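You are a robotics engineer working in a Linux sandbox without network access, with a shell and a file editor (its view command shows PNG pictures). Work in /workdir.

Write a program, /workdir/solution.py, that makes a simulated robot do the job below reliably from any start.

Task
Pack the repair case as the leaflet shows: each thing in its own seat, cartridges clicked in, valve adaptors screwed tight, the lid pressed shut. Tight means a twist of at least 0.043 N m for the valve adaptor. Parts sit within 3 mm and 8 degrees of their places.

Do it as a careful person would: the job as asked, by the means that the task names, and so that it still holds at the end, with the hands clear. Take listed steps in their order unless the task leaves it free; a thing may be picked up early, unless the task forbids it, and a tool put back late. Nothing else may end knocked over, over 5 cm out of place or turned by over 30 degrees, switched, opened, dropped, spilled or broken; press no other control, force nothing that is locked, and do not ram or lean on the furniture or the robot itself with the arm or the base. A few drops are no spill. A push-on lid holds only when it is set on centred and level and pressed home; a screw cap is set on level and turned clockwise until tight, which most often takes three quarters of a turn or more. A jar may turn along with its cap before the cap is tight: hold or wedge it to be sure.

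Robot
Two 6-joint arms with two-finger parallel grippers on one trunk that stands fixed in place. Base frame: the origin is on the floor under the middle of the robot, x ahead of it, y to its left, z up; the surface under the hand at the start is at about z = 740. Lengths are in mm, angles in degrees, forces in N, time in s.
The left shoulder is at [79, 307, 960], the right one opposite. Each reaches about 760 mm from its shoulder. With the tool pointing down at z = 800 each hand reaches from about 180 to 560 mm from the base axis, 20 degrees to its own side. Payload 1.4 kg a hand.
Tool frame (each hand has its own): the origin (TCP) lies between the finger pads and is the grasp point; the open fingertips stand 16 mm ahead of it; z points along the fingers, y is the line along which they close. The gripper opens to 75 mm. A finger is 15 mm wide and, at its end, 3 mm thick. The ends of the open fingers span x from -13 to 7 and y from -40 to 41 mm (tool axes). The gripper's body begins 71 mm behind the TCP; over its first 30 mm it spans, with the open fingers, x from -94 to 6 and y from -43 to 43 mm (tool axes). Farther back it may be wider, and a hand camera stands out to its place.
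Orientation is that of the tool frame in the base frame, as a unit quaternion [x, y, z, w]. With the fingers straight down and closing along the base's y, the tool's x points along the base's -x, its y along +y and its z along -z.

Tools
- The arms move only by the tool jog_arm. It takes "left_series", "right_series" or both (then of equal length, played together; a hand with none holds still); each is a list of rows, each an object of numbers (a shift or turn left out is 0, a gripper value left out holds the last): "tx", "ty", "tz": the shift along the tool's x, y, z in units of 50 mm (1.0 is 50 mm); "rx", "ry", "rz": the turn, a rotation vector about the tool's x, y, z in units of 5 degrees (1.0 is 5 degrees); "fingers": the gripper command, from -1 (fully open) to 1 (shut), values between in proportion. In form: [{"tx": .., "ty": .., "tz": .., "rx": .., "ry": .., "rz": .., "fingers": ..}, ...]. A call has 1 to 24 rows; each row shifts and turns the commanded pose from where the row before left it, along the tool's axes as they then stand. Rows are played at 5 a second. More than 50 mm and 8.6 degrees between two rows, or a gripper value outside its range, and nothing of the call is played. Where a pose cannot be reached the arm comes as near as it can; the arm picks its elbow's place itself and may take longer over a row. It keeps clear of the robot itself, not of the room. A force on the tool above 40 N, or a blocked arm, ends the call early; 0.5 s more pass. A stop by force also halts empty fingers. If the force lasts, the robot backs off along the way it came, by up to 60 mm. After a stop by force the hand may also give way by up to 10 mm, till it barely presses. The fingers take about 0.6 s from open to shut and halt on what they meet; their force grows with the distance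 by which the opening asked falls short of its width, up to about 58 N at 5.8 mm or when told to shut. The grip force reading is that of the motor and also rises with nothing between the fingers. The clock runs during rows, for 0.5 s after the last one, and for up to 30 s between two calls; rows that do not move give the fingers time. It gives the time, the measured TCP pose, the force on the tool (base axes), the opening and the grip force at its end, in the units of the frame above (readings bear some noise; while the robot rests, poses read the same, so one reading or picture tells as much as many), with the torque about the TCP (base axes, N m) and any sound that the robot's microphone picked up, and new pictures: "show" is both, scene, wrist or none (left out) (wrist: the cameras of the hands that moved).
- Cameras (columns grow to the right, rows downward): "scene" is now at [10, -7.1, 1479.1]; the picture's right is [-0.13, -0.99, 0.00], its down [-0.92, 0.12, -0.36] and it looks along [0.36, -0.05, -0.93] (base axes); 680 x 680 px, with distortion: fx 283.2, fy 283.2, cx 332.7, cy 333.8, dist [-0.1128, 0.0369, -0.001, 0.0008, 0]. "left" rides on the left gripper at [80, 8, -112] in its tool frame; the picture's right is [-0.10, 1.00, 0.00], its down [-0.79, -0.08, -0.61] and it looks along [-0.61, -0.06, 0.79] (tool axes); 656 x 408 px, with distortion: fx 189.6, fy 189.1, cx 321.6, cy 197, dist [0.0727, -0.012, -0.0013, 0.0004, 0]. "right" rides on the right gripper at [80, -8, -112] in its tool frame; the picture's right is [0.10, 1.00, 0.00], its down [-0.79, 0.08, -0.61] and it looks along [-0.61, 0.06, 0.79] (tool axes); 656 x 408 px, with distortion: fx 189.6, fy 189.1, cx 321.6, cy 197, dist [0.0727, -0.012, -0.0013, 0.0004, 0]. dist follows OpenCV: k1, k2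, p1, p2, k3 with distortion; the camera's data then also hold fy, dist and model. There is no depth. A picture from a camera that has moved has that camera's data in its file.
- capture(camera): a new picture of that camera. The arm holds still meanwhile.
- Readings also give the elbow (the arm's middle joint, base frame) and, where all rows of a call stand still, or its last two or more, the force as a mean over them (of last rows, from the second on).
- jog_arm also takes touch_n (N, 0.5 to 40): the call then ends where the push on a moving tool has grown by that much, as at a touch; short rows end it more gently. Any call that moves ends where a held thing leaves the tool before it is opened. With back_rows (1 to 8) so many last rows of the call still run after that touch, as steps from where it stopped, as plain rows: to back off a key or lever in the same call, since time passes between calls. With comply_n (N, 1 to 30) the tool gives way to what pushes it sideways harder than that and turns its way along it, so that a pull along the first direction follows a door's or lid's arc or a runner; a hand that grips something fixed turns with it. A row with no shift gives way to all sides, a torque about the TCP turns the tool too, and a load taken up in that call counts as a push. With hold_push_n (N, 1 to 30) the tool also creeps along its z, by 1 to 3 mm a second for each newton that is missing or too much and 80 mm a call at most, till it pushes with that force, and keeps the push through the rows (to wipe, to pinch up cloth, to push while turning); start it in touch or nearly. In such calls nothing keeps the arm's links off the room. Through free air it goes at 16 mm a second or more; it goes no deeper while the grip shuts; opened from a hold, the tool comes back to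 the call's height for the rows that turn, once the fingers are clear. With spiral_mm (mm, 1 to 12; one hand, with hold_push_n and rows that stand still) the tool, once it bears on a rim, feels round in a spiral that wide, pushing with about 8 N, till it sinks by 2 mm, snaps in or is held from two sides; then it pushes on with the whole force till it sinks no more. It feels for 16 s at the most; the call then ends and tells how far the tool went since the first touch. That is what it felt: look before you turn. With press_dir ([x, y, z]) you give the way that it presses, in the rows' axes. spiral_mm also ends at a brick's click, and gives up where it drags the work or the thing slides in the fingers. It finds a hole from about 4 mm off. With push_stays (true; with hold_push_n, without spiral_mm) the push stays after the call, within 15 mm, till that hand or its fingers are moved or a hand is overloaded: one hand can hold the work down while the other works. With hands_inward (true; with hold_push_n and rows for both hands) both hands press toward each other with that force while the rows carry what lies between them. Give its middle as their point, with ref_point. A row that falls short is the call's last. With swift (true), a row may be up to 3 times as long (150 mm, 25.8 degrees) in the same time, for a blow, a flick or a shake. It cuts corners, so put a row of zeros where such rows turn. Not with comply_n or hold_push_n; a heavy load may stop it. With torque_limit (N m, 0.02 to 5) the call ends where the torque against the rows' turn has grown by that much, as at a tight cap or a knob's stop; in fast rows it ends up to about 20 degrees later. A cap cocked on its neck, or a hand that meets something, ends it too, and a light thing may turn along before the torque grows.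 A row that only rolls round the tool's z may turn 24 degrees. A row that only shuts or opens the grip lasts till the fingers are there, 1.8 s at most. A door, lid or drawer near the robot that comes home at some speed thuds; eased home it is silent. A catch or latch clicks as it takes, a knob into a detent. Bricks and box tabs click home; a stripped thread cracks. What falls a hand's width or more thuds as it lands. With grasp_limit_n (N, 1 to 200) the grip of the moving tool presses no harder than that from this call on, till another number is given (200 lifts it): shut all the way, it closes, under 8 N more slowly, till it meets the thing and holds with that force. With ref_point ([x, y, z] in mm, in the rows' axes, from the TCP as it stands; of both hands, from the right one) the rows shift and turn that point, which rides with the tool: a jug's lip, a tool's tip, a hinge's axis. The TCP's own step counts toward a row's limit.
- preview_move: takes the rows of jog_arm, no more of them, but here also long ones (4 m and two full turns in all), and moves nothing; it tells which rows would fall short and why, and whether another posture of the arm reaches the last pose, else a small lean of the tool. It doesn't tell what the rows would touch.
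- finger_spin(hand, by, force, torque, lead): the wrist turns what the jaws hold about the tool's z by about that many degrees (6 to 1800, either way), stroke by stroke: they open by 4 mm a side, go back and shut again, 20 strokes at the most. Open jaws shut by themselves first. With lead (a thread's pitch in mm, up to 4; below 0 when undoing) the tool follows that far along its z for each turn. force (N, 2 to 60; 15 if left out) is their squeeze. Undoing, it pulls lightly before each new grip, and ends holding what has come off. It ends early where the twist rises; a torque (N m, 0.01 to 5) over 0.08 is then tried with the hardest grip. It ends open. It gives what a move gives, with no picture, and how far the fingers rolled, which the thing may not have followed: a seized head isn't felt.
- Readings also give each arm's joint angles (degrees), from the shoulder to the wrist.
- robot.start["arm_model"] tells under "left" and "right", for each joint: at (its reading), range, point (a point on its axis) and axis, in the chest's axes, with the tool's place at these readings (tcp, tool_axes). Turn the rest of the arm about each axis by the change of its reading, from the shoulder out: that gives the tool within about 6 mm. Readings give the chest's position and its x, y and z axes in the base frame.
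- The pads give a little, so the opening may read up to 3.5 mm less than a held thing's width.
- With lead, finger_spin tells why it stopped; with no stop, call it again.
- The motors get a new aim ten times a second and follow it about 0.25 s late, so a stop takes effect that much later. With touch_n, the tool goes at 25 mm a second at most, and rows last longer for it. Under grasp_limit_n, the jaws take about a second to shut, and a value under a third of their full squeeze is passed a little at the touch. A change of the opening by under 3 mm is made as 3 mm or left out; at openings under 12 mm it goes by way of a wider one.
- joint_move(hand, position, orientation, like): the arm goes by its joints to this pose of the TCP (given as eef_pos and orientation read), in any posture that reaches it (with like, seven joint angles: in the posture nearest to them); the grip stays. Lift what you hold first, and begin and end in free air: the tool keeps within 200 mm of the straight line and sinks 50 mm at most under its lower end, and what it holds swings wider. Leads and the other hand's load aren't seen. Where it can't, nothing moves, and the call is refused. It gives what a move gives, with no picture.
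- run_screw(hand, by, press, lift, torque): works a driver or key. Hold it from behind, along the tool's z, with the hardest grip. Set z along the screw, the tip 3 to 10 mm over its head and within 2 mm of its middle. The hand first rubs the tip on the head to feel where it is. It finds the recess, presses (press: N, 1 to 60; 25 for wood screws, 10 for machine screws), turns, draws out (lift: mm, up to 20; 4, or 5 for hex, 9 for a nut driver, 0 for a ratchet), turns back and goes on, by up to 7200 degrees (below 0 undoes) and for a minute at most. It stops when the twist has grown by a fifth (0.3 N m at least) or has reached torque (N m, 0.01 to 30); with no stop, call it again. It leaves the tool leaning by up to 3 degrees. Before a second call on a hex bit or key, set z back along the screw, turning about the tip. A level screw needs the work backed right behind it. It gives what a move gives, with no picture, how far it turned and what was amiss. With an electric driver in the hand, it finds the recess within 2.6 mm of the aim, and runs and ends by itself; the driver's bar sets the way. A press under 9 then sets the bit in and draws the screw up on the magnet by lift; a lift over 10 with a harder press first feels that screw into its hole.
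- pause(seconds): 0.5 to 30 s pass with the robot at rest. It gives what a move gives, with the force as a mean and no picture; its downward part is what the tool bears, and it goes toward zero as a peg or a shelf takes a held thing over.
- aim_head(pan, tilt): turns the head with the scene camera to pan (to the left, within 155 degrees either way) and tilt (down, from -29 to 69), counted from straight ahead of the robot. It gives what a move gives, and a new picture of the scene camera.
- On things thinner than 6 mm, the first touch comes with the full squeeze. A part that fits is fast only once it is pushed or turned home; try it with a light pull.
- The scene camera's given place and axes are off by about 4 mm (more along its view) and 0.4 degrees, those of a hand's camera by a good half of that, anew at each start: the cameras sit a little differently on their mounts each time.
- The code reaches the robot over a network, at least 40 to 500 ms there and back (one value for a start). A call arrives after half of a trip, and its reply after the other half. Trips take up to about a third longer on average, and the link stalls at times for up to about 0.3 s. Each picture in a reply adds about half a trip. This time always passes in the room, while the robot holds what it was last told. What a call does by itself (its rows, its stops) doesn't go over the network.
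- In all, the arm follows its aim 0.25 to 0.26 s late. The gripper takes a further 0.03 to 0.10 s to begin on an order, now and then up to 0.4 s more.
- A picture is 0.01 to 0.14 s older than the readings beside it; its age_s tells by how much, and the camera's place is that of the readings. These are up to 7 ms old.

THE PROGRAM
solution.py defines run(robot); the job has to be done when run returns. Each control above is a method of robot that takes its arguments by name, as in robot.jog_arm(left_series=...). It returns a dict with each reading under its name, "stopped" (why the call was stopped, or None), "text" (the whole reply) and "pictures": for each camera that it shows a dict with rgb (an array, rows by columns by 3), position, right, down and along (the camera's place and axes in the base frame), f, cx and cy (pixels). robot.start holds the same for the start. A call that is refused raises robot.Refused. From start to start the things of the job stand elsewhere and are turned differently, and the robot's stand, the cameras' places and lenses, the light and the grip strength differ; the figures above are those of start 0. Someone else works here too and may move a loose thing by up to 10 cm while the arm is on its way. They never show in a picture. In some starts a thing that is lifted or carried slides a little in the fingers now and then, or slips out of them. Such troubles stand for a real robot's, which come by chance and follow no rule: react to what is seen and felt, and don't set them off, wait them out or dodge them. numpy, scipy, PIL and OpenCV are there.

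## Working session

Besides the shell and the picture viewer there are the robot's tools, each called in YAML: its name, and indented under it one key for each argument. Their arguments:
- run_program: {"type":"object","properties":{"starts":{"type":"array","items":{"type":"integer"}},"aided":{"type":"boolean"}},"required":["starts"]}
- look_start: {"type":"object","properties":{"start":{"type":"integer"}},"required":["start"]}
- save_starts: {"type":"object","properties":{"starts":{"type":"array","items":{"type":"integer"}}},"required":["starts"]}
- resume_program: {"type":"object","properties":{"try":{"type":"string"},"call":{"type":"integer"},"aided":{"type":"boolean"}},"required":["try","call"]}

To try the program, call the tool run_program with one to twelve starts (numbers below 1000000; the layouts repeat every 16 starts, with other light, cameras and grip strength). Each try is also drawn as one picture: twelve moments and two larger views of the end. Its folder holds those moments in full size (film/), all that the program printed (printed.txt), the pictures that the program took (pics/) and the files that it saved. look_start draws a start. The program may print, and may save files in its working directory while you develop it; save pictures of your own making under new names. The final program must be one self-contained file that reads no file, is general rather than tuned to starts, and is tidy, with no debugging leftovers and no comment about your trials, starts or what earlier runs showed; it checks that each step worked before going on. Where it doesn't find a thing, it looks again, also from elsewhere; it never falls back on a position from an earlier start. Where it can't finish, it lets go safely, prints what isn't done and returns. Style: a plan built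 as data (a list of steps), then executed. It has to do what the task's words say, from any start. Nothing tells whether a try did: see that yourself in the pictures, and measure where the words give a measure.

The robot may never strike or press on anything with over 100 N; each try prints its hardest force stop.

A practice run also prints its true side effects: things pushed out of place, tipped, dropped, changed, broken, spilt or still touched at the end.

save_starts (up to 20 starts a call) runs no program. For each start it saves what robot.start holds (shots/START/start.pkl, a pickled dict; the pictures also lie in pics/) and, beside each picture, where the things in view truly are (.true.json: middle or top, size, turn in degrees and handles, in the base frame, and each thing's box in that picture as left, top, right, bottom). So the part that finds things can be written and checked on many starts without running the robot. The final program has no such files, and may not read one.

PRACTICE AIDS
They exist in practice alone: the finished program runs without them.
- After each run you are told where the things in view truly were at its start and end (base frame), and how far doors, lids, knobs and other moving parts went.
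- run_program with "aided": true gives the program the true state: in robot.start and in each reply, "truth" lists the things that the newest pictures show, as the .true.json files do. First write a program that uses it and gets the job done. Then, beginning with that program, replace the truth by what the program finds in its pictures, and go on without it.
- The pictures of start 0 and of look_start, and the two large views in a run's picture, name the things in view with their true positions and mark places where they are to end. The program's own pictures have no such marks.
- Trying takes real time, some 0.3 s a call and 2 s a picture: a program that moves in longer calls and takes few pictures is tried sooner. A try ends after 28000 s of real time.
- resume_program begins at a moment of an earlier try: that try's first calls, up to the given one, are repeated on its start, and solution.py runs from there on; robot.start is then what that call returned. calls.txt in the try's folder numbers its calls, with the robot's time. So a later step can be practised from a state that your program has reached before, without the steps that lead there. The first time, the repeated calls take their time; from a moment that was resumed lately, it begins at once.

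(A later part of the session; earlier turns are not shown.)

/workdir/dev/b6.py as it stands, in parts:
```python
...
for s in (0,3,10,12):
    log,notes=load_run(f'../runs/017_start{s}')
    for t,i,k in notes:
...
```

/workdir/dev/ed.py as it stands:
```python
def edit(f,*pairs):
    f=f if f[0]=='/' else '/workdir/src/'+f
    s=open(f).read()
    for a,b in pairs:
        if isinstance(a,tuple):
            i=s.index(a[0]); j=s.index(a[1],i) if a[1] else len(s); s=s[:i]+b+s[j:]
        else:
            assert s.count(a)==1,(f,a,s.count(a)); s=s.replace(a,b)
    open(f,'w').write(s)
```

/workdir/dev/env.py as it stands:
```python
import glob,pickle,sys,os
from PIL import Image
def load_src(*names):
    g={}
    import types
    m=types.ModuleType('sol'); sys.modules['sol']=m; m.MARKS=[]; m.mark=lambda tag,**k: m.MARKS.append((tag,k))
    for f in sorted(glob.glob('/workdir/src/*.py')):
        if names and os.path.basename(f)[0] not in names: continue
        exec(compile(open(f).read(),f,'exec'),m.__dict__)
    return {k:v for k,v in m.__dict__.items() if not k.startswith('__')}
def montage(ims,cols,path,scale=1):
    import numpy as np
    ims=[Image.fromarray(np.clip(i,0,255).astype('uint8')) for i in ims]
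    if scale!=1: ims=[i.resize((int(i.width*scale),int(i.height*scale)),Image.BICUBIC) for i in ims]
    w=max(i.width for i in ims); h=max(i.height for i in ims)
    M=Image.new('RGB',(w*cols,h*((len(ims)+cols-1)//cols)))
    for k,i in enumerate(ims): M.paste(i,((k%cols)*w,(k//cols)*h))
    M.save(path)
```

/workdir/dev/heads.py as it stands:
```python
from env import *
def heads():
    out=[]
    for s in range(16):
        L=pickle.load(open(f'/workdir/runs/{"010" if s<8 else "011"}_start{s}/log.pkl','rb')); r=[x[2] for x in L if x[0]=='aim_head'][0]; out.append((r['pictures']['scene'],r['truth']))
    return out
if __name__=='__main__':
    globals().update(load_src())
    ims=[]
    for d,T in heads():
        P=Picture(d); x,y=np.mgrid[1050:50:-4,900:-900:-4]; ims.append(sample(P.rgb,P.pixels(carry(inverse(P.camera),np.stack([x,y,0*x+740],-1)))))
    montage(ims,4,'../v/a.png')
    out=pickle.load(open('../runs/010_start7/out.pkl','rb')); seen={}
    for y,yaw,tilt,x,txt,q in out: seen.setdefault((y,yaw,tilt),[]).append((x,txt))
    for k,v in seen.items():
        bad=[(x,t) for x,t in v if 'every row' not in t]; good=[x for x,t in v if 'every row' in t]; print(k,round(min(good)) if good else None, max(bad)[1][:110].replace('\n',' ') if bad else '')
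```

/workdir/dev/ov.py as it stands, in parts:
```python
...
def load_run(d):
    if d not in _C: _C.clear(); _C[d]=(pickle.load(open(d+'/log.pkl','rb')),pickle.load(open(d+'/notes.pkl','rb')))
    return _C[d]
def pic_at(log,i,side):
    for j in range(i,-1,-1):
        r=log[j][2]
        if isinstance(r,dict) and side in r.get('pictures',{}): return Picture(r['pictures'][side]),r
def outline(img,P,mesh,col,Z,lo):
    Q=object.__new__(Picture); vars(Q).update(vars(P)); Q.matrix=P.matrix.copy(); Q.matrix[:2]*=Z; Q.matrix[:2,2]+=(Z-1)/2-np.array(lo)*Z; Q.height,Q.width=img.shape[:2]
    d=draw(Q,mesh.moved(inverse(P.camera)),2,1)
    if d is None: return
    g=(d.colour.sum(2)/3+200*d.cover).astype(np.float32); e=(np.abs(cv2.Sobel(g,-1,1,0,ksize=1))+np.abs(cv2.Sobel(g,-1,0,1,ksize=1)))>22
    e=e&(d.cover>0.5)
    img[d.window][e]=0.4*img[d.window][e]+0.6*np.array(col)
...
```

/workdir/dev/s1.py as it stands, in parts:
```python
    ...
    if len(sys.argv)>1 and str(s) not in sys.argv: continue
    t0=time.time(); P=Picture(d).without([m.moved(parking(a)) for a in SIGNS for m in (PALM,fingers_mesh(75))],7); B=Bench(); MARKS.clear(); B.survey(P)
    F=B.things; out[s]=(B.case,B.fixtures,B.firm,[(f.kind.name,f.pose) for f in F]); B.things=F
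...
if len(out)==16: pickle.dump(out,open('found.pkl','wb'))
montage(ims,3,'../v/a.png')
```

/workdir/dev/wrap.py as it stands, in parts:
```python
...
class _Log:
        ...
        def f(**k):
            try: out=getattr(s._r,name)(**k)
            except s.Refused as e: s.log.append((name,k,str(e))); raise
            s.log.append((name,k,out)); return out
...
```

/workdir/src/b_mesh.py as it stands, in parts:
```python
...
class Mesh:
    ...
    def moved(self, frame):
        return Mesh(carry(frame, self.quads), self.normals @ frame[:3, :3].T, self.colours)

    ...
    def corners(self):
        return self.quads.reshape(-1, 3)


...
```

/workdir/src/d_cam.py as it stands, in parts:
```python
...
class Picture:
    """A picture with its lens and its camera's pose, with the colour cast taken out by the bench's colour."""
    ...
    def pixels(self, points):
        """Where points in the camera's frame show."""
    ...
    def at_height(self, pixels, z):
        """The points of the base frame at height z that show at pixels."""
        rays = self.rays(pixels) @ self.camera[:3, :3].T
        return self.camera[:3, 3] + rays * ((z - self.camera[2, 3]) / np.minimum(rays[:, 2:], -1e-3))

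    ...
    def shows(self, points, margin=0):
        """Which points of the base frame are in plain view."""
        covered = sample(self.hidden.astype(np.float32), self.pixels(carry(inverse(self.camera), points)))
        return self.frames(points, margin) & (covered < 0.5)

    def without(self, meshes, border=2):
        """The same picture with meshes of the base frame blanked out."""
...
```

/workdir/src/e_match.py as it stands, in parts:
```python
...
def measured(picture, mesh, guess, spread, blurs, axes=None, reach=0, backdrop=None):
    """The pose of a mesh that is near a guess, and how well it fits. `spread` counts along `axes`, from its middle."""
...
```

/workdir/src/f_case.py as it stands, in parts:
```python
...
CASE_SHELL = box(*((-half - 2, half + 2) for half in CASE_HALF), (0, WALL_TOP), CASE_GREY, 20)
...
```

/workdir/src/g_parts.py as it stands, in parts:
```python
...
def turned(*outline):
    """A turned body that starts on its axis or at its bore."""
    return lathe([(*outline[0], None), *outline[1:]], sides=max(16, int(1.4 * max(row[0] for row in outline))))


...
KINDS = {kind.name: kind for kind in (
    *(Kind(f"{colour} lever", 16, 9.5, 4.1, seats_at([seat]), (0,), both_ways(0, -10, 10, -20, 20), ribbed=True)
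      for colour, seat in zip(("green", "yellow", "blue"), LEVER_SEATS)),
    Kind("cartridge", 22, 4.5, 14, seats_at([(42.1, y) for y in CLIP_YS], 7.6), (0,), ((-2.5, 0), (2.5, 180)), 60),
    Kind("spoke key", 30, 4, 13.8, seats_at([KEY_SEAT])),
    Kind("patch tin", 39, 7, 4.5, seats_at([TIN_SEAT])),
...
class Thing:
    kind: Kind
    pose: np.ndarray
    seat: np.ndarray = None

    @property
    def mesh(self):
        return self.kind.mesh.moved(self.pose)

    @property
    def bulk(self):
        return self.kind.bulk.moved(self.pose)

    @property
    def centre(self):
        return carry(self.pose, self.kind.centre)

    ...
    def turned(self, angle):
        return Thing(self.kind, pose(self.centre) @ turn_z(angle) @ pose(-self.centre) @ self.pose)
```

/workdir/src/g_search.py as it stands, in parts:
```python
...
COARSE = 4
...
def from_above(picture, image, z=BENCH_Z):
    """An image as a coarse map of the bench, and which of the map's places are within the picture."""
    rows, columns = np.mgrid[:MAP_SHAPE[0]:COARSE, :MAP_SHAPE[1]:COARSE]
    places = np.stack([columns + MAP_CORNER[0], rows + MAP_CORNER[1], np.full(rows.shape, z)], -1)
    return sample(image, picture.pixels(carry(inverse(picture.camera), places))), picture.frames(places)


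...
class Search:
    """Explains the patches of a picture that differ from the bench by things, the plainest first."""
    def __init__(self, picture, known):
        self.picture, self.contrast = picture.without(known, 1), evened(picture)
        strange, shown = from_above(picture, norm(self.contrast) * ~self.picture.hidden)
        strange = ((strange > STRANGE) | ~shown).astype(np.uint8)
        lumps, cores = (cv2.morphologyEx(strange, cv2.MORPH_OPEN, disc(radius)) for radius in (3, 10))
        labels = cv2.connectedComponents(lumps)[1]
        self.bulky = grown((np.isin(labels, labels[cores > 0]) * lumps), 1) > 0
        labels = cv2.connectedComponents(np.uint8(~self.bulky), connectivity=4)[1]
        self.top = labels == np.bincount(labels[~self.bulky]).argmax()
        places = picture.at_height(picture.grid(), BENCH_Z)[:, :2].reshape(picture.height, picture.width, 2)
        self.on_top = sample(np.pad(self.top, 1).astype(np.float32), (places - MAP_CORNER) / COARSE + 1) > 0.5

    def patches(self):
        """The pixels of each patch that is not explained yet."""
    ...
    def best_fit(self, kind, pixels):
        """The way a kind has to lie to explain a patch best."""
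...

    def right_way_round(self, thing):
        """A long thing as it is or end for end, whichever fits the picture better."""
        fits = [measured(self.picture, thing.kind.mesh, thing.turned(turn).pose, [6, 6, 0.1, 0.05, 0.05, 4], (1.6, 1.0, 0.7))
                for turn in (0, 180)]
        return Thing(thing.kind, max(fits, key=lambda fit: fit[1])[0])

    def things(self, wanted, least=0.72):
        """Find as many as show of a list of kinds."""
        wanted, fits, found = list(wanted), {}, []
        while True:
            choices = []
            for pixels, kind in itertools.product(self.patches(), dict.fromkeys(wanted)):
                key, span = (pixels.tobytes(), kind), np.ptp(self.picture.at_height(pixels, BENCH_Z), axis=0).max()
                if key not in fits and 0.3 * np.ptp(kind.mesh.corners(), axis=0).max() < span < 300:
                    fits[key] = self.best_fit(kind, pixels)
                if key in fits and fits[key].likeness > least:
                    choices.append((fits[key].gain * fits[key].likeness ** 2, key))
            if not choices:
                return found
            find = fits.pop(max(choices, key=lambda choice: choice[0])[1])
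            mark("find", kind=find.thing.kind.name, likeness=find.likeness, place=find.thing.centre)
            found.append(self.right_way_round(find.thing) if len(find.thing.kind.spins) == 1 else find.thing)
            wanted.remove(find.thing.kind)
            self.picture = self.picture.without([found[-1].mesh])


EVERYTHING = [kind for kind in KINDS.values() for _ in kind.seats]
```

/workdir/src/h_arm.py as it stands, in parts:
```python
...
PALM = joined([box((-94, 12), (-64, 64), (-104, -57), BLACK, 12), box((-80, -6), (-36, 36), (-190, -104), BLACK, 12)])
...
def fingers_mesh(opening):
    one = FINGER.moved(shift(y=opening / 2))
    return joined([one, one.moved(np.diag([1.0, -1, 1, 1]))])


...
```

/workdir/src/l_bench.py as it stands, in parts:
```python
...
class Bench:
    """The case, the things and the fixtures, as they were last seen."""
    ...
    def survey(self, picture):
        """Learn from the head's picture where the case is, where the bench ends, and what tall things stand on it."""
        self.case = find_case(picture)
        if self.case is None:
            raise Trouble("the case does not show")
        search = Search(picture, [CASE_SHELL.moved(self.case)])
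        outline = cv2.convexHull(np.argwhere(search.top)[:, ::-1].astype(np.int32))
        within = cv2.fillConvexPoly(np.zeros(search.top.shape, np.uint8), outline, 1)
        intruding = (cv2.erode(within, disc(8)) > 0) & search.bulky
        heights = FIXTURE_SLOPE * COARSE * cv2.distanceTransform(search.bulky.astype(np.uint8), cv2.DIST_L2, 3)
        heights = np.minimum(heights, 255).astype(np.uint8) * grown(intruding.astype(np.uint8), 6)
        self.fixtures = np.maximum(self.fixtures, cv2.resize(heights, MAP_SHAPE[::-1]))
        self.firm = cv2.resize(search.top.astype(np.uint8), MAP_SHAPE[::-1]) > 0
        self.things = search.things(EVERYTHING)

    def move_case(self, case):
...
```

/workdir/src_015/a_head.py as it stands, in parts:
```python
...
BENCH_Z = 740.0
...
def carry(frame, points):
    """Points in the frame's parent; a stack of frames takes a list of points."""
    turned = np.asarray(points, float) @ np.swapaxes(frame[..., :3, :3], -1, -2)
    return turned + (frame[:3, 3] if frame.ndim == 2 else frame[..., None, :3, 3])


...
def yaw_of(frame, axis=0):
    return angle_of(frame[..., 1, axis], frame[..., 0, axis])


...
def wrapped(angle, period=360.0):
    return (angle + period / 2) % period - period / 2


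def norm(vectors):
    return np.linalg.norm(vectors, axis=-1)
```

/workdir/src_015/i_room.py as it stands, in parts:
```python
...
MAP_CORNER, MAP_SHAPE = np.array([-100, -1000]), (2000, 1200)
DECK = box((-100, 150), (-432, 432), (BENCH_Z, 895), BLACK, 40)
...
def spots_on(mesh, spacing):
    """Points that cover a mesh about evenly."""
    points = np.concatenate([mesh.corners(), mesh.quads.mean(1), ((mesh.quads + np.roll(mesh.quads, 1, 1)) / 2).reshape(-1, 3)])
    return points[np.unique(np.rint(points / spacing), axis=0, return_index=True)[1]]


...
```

View /workdir/v/a.png

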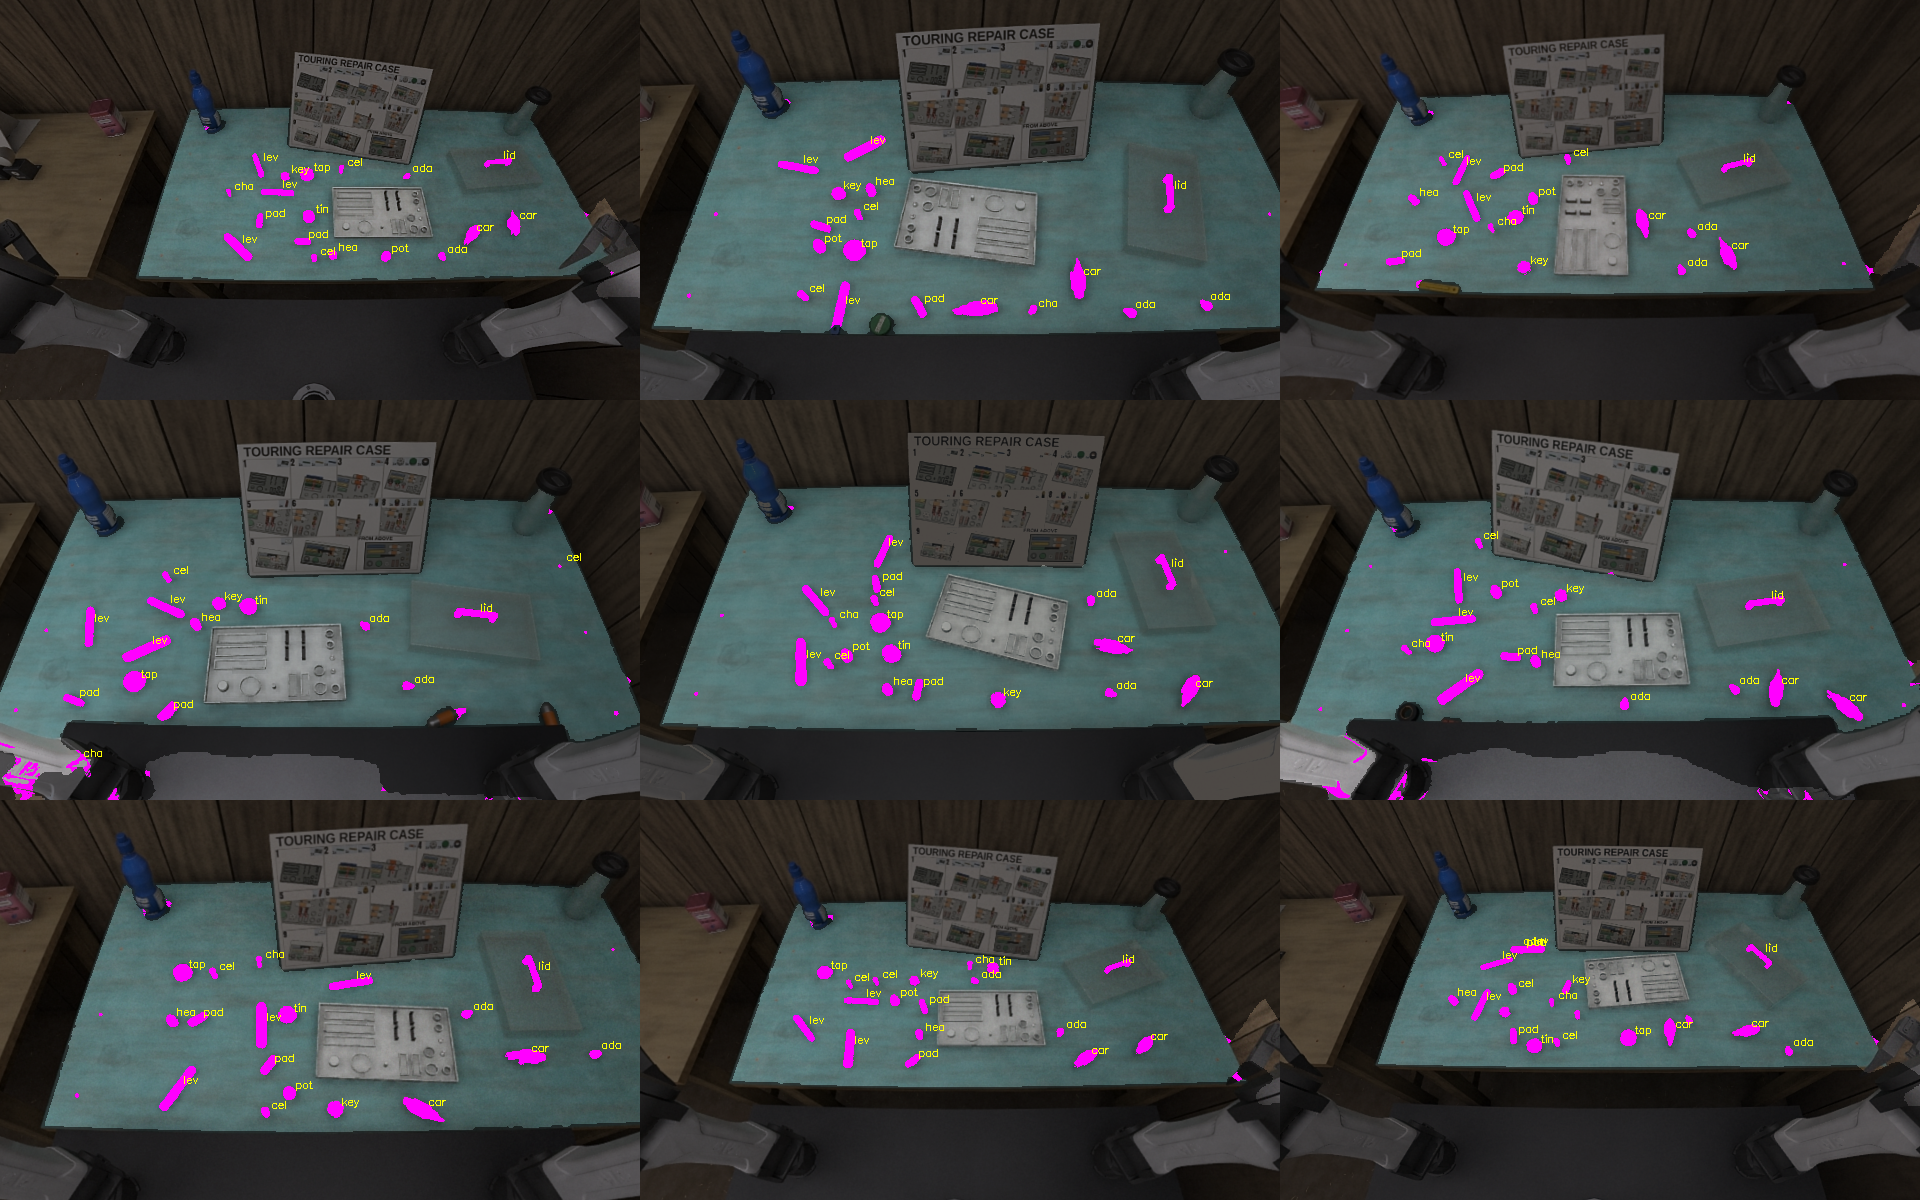

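```bash
cd /workdir/dev && python3 - <<'E'
from ed import edit
edit('g_search.py',
("        strange, shown = from_above(picture, norm(self.contrast) * ~self.picture.hidden)\n",
"        deck = picture.without([DECK]).hidden & ~picture.hidden\n        strange, shown = from_above(picture, norm(self.contrast) * ~self.picture.hidden + 9 * deck)\n"),
(('    def right_way_round','            choices = []'),'''    def right_way_round(self, thing):
        """A long thing as it is or end for end, whichever fits the picture better."""
        return max(thing, thing.turned(180), key=lambda way: measured(
            self.picture, way.kind.mesh, way.pose, [4, 4, 0.1, 0.05, 0.05, 4], (1.6, 1.0, 0.7))[1])

    def things(self, wanted, middle=(0, 0), radius=np.inf):
        """Find as many as show of a list of kinds, at the patches that come within a radius of a place."""
        wanted, fits, found = list(wanted), {}, []
        while True:
'''),
(("            for pixels, kind in itertools.product","            if not choices"),'''            for pixels, kind in itertools.product(self.patches(), dict.fromkeys(wanted)):
                key, places = (pixels.tobytes(), kind), self.picture.at_height(pixels[::1 + len(pixels) // 100], BENCH_Z + 8)[:, :2]
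                if key not in fits and norm(places - middle[:2]).min() < radius:
                    if 0.3 * np.ptp(kind.mesh.corners(), axis=0).max() < np.ptp(places, axis=0).max() < 300:
                        fits[key] = self.best_fit(kind, pixels)
                if key in fits and fits[key].likeness > 0.76:
                    choices.append((fits[key].gain * fits[key].likeness ** 2, key))
'''))
edit('l_bench.py',("        self.things = search.things(EVERYTHING)\n",'''
    def loose(self, kind=None):
        return [thing for thing in self.things if thing.seat is None and not thing.held and kind in (None, thing.kind)]

    def update(self, picture, middle=np.zeros(3), radius=np.inf):
        """Bring the loose things within a radius of a place up to date with what a picture shows."""
        def hidden(thing):
            return picture.shows(spots_on(thing.mesh, 5), 2).mean() < 0.6

        fixed = [thing for thing in self.things if thing not in self.loose() or hidden(thing)]
        search = Search(picture, [CASE_SHELL.moved(self.case)] + [thing.mesh for thing in fixed])
        wanted = [kind for kind in KINDS.values() for _ in kind.seats[sum(thing.kind is kind for thing in fixed):]]
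        found = search.things(wanted, middle, radius)
        for thing in self.loose():
            column, row = np.clip((thing.centre[:2] - MAP_CORNER) // COARSE, 0, np.subtract(search.top.shape[::-1], 1)).astype(int)
            if thing not in fixed and search.top[row, column] and norm((thing.centre - middle)[:2]) < radius:
                self.things.remove(thing)
        for thing in found:
            stale = sorted((other for other in self.loose(thing.kind) if other not in found + fixed),
                           key=lambda other: norm(other.centre - thing.centre))
            full = sum(other.kind is thing.kind for other in self.things) == len(thing.kind.seats)
            if stale and (full or norm(stale[0].centre - thing.centre) < 25):
                self.things.remove(stale[0])
            self.things.append(thing)
        return found
'''))
edit('g_search.py',("EVERYTHING = [kind for kind in KINDS.values() for _ in kind.seats]\n\n\n",""))
edit('g_parts.py',("    seat: np.ndarray = None\n","    seat: np.ndarray = None\n    held: bool = False\n"))
s=open('s1.py').read().replace("B.survey(P)","B.survey(P); B.update(P)"); open('s1.py','w').write(s)
E
cat > s2.py <<'E'
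from ov import *
import time
ims=[]
for run in sys.argv[1:]:
    d='../runs/'+run; log,notes=load_run(d); case=None; last=-9
    cases=[k['case'] for t,i,k in notes if 'case' in k]
    for t,i,k in notes:
        if 'case' in k: case=k['case']
        if t=='thing' and 'touch' not in prev:
            P,r=pic_at(log,i,k['side']); P.camera=k['camera']; P=P.without([m.moved(k['tool']) for m in (PALM,fingers_mesh(r[k['side']+'_width']))],1)
            B=Bench(); B.case=cases[0] if case is None else case; K=KINDS[k['kind']]; c=carry(k['found'],K.centre); t0=time.time(); MARKS.clear()
            F=B.update(P,carry(k['guess'],K.centre),60)
            s=' '.join(f"{f.kind.name.split()[-1]}{'_'*f.lying}:{m['likeness']:.2f}"+(f"[{norm(f.centre-c):.0f},{0 if f.round else wrapped(yaw_of(f.pose)-yaw_of(k['found']),360/len(K.spins)):.0f}]" if f.kind is K else '') for f,(_,m) in zip(F,MARKS))
            print(i,k['kind'],f"{k['score']:.2f} {time.time()-t0:.0f}s",s,'' if any(f.kind is K for f in F) else 'MISS')
            if not any(f.kind is K for f in F): S=Search(P,[CASE_SHELL.moved(B.case)]); im=P.rgb.copy(); im[~S.on_top]*=.45; [im.__setitem__((p[:,1],p[:,0],0),255) for p in S.patches()]; ims.append(im)
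        prev=t
if ims: montage(ims,3,'../v/a.png')
E
(python3 s1.py > s1.out &  python3 s2.py 017_start10 017_start12; wait; cat s1.out)
```

```text
0 18 11s  MISS []
1 18 12s  MISS []
2 18 13s WRONG lamp cell as spoke key d=232 0.93 MISS []
3 17 12s  MISS [('patch tin', array([207., 135.]))]
4 18 11s  MISS []
5 18 12s WRONG lamp cell as spoke key d=180 0.94 MISS []
6 17 12s  MISS [('lever', array([254., 373.]))]
7 13 13s  MISS [('cartridge', array([ 190., -481.])), ('cartridge', array([ 209., -265.])), ('glue pot', array([177., 391.])), ('lamp cell', array([178., 480.])), ('chalk', array([175.,   9.]))]
8 18 13s  MISS []
9 18 12s  MISS []
10 16 14s  MISS [('brake pad', array([185., 284.])), ('rim tape', array([204., 382.]))]
11 18 16s  MISS []
12 18 14s ptor(393,-297 UP) 0.96 | lamp cell dy=0 lean=90 0.91 MISS []
13 18 14s  MISS []
14 18 14s WRONG glue pot as lever d=94 0.80 | ptor(686,238) 0.83 MISS [('glue pot', array([532., 244.]))]
15 18 14s  MISS []Traceback (most recent call last):
  File "/workdir/dev/s2.py", line 13, in <module>
    s=' '.join(f"{f.kind.name.split()[-1]}{'_'*f.lying}:{m['likeness']:.2f}"+(f"[{norm(f.centre-c):.0f},{0 if f.round else wrapped(yaw_of(f.pose)-yaw_of(k['found']),360/len(K.spins)):.0f}]" if f.kind is K else '') for f,(_,m) in zip(F,MARKS))
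  File "/workdir/dev/s2.py", line 13, in <genexpr>
    s=' '.join(f"{f.kind.name.split()[-1]}{'_'*f.lying}:{m['likeness']:.2f}"+(f"[{norm(f.centre-c):.0f},{0 if f.round else wrapped(yaw_of(f.pose)-yaw_of(k['found']),360/len(K.spins)):.0f}]" if f.kind is K else '') for f,(_,m) in zip(F,MARKS))
                                           ~~~^~~~~~~~
TypeError: can't multiply sequence by non-int of type 'numpy.bool'
```

```bash
cd /workdir/dev && sed -i "s/'_'\*f.lying/'_'*int(f.lying)/" s2.py && (python3 - > s1.out <<'E' &
from heads import *
import numpy as np
globals().update(load_src())
d,T=heads()[14]; P=Picture(d); B=Bench(); B.survey(P); B.update(P)
for t,m in MARKS[:7]: print(m)
E
python3 s2.py 017_start10 017_start12; wait; cat s1.out)
```

```text
61 blue lever 0.79 7s lever:0.93[5,1] lever:0.96 tin:0.82 
86 yellow lever 0.89 3s lever:0.96[4,-1] 
88 yellow lever 0.79 5s lever:0.95[6,-1] 
102 cartridge 0.20 5s adaptor_:0.91 chalk_:0.81 cell_:0.77 cell_:0.85 MISS
107 spoke key 0.75 3s key:0.80[1,0] 
139 patch tin 0.79 4s lever:0.97 chalk:0.98 tin:0.89[3,0] 
169 rim tape 0.95 3s tape:0.94[1,0] cell_:0.81 
171 rim tape 0.94 3s tape:0.92[1,0] 
212 lamp cell 0.89 4s cell:0.96[4,0] chalk_:0.77 
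260 inflator head 0.89 4s pad:0.97 head:0.97[2,0] 
298 chalk 0.92 1s chalk:0.97[1,0] 
470 glue pot 0.88 2s pot:0.96[3,0] 
59 blue lever 0.74 3s lever:0.91[5,-1] 
82 yellow lever 0.84 4s lever:0.96[4,-0] 
214 cartridge 0.74 2s cartridge:0.94[16,179] 
234 spoke key 0.76 2s key:0.84[1,0] 
255 patch tin 0.70 4s adaptor_:0.95 tin:0.84[7,0] chalk:0.91 
257 patch tin 0.58 7s tin:0.80[17,0] cell_:0.89 cell_:0.85 
284 rim tape 0.88 2s tape:0.78[31,0] cell_:0.80 
294 brake pad 0.82 4s pad:0.97[4,0] pad:0.82[106,-80] adaptor_:0.83 
331 lamp cell 0.97 4s adaptor_:0.79 cell:0.97[6,0] cell:0.97[6,0] adaptor:0.86 head:0.83 
359 lamp cell 0.95 2s head:0.90 cell:0.96[0,0] 
384 inflator head 0.96 1s head:0.98[1,0] 
409 chalk 0.72 2s adaptor_:0.95 chalk:0.92[32,0] 
412 chalk 0.66 2s chalk:0.89[37,0] 
422 glue pot 0.91 9s head:0.93 pot:0.92[19,0] pad:0.91 key:0.86 
{'kind': 'yellow lever', 'likeness': np.float32(0.9765061), 'place': array([687.29175038, 209.40938846, 745.85      ])}
{'kind': 'cartridge', 'likeness': np.float32(0.9495673), 'place': array([ 390.75995312, -203.57451213,  751.        ])}
{'kind': 'cartridge', 'likeness': np.float32(0.9442059), 'place': array([ 392.73181145, -414.94712282,  751.        ])}
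{'kind': 'glue pot', 'likeness': np.float32(0.80122703), 'place': array([683.93971649, 230.70332871, 749.9       ])}
{'kind': 'blue lever', 'likeness': np.float32(0.94262314), 'place': array([481.74364623, 322.74789313, 745.85      ])}
{'kind': 'valve adaptor', 'likeness': np.float32(0.83015007), 'place': array([686.35879235, 237.96524423, 747.3       ])}
{'kind': 'rim tape', 'likeness': np.float32(0.94462043), 'place': array([377.70129052, -93.1433144 , 748.        ])}
```

```bash
cd /workdir/dev && python3 - <<'E'
s=open('s2.py').read()
s=s.replace("if t=='thing' and 'touch' not in prev:","if t=='thing' and 'touch' not in prev and (not IDS or i in IDS):").replace("for run in sys.argv[1:]:","IDS=[int(a) for a in sys.argv[1:] if a.isdigit()]\nfor run in [a for a in sys.argv[1:] if '_' in a]:")
s=s.replace("if not any(f.kind is K for f in F): S=Search(P,[CASE_SHELL.moved(B.case)]); im=P.rgb.copy(); im[~S.on_top]*=.45; [im.__setitem__((p[:,1],p[:,0],0),255) for p in S.patches()]; ims.append(im)",
"if IDS or not any(f.kind is K for f in F): S=Search(P,[CASE_SHELL.moved(B.case)]); im=P.rgb*1.3; im[~S.on_top|S.picture.hidden]*=.6; [im.__setitem__((p[:,1],p[:,0],2),160) for p in S.patches()]; [outline(im,P,f.mesh,(255,255,0),1,(0,0)) for f in F]; ims.append(im)")
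open('s2.py','w').write(s)
E
python3 s2.py 017_start10 017_start12 102 169 212 214 257 284 294 331 412
```

```text
102 cartridge 0.20 5s adaptor_:0.91 chalk_:0.81 cell_:0.77 cell_:0.85 MISS
169 rim tape 0.95 2s tape:0.94[1,0] cell_:0.81 
212 lamp cell 0.89 4s cell:0.96[4,0] chalk_:0.77 
214 cartridge 0.74 2s cartridge:0.94[16,179] 
257 patch tin 0.58 6s tin:0.80[17,0] cell_:0.89 cell_:0.85 
284 rim tape 0.88 2s tape:0.78[31,0] cell_:0.80 
294 brake pad 0.82 4s pad:0.97[4,0] pad:0.82[106,-80] adaptor_:0.83 
331 lamp cell 0.97 3s adaptor_:0.79 cell:0.97[6,0] cell:0.97[6,0] adaptor:0.86 head:0.83 
412 chalk 0.66 2s chalk:0.89[37,0] 
```

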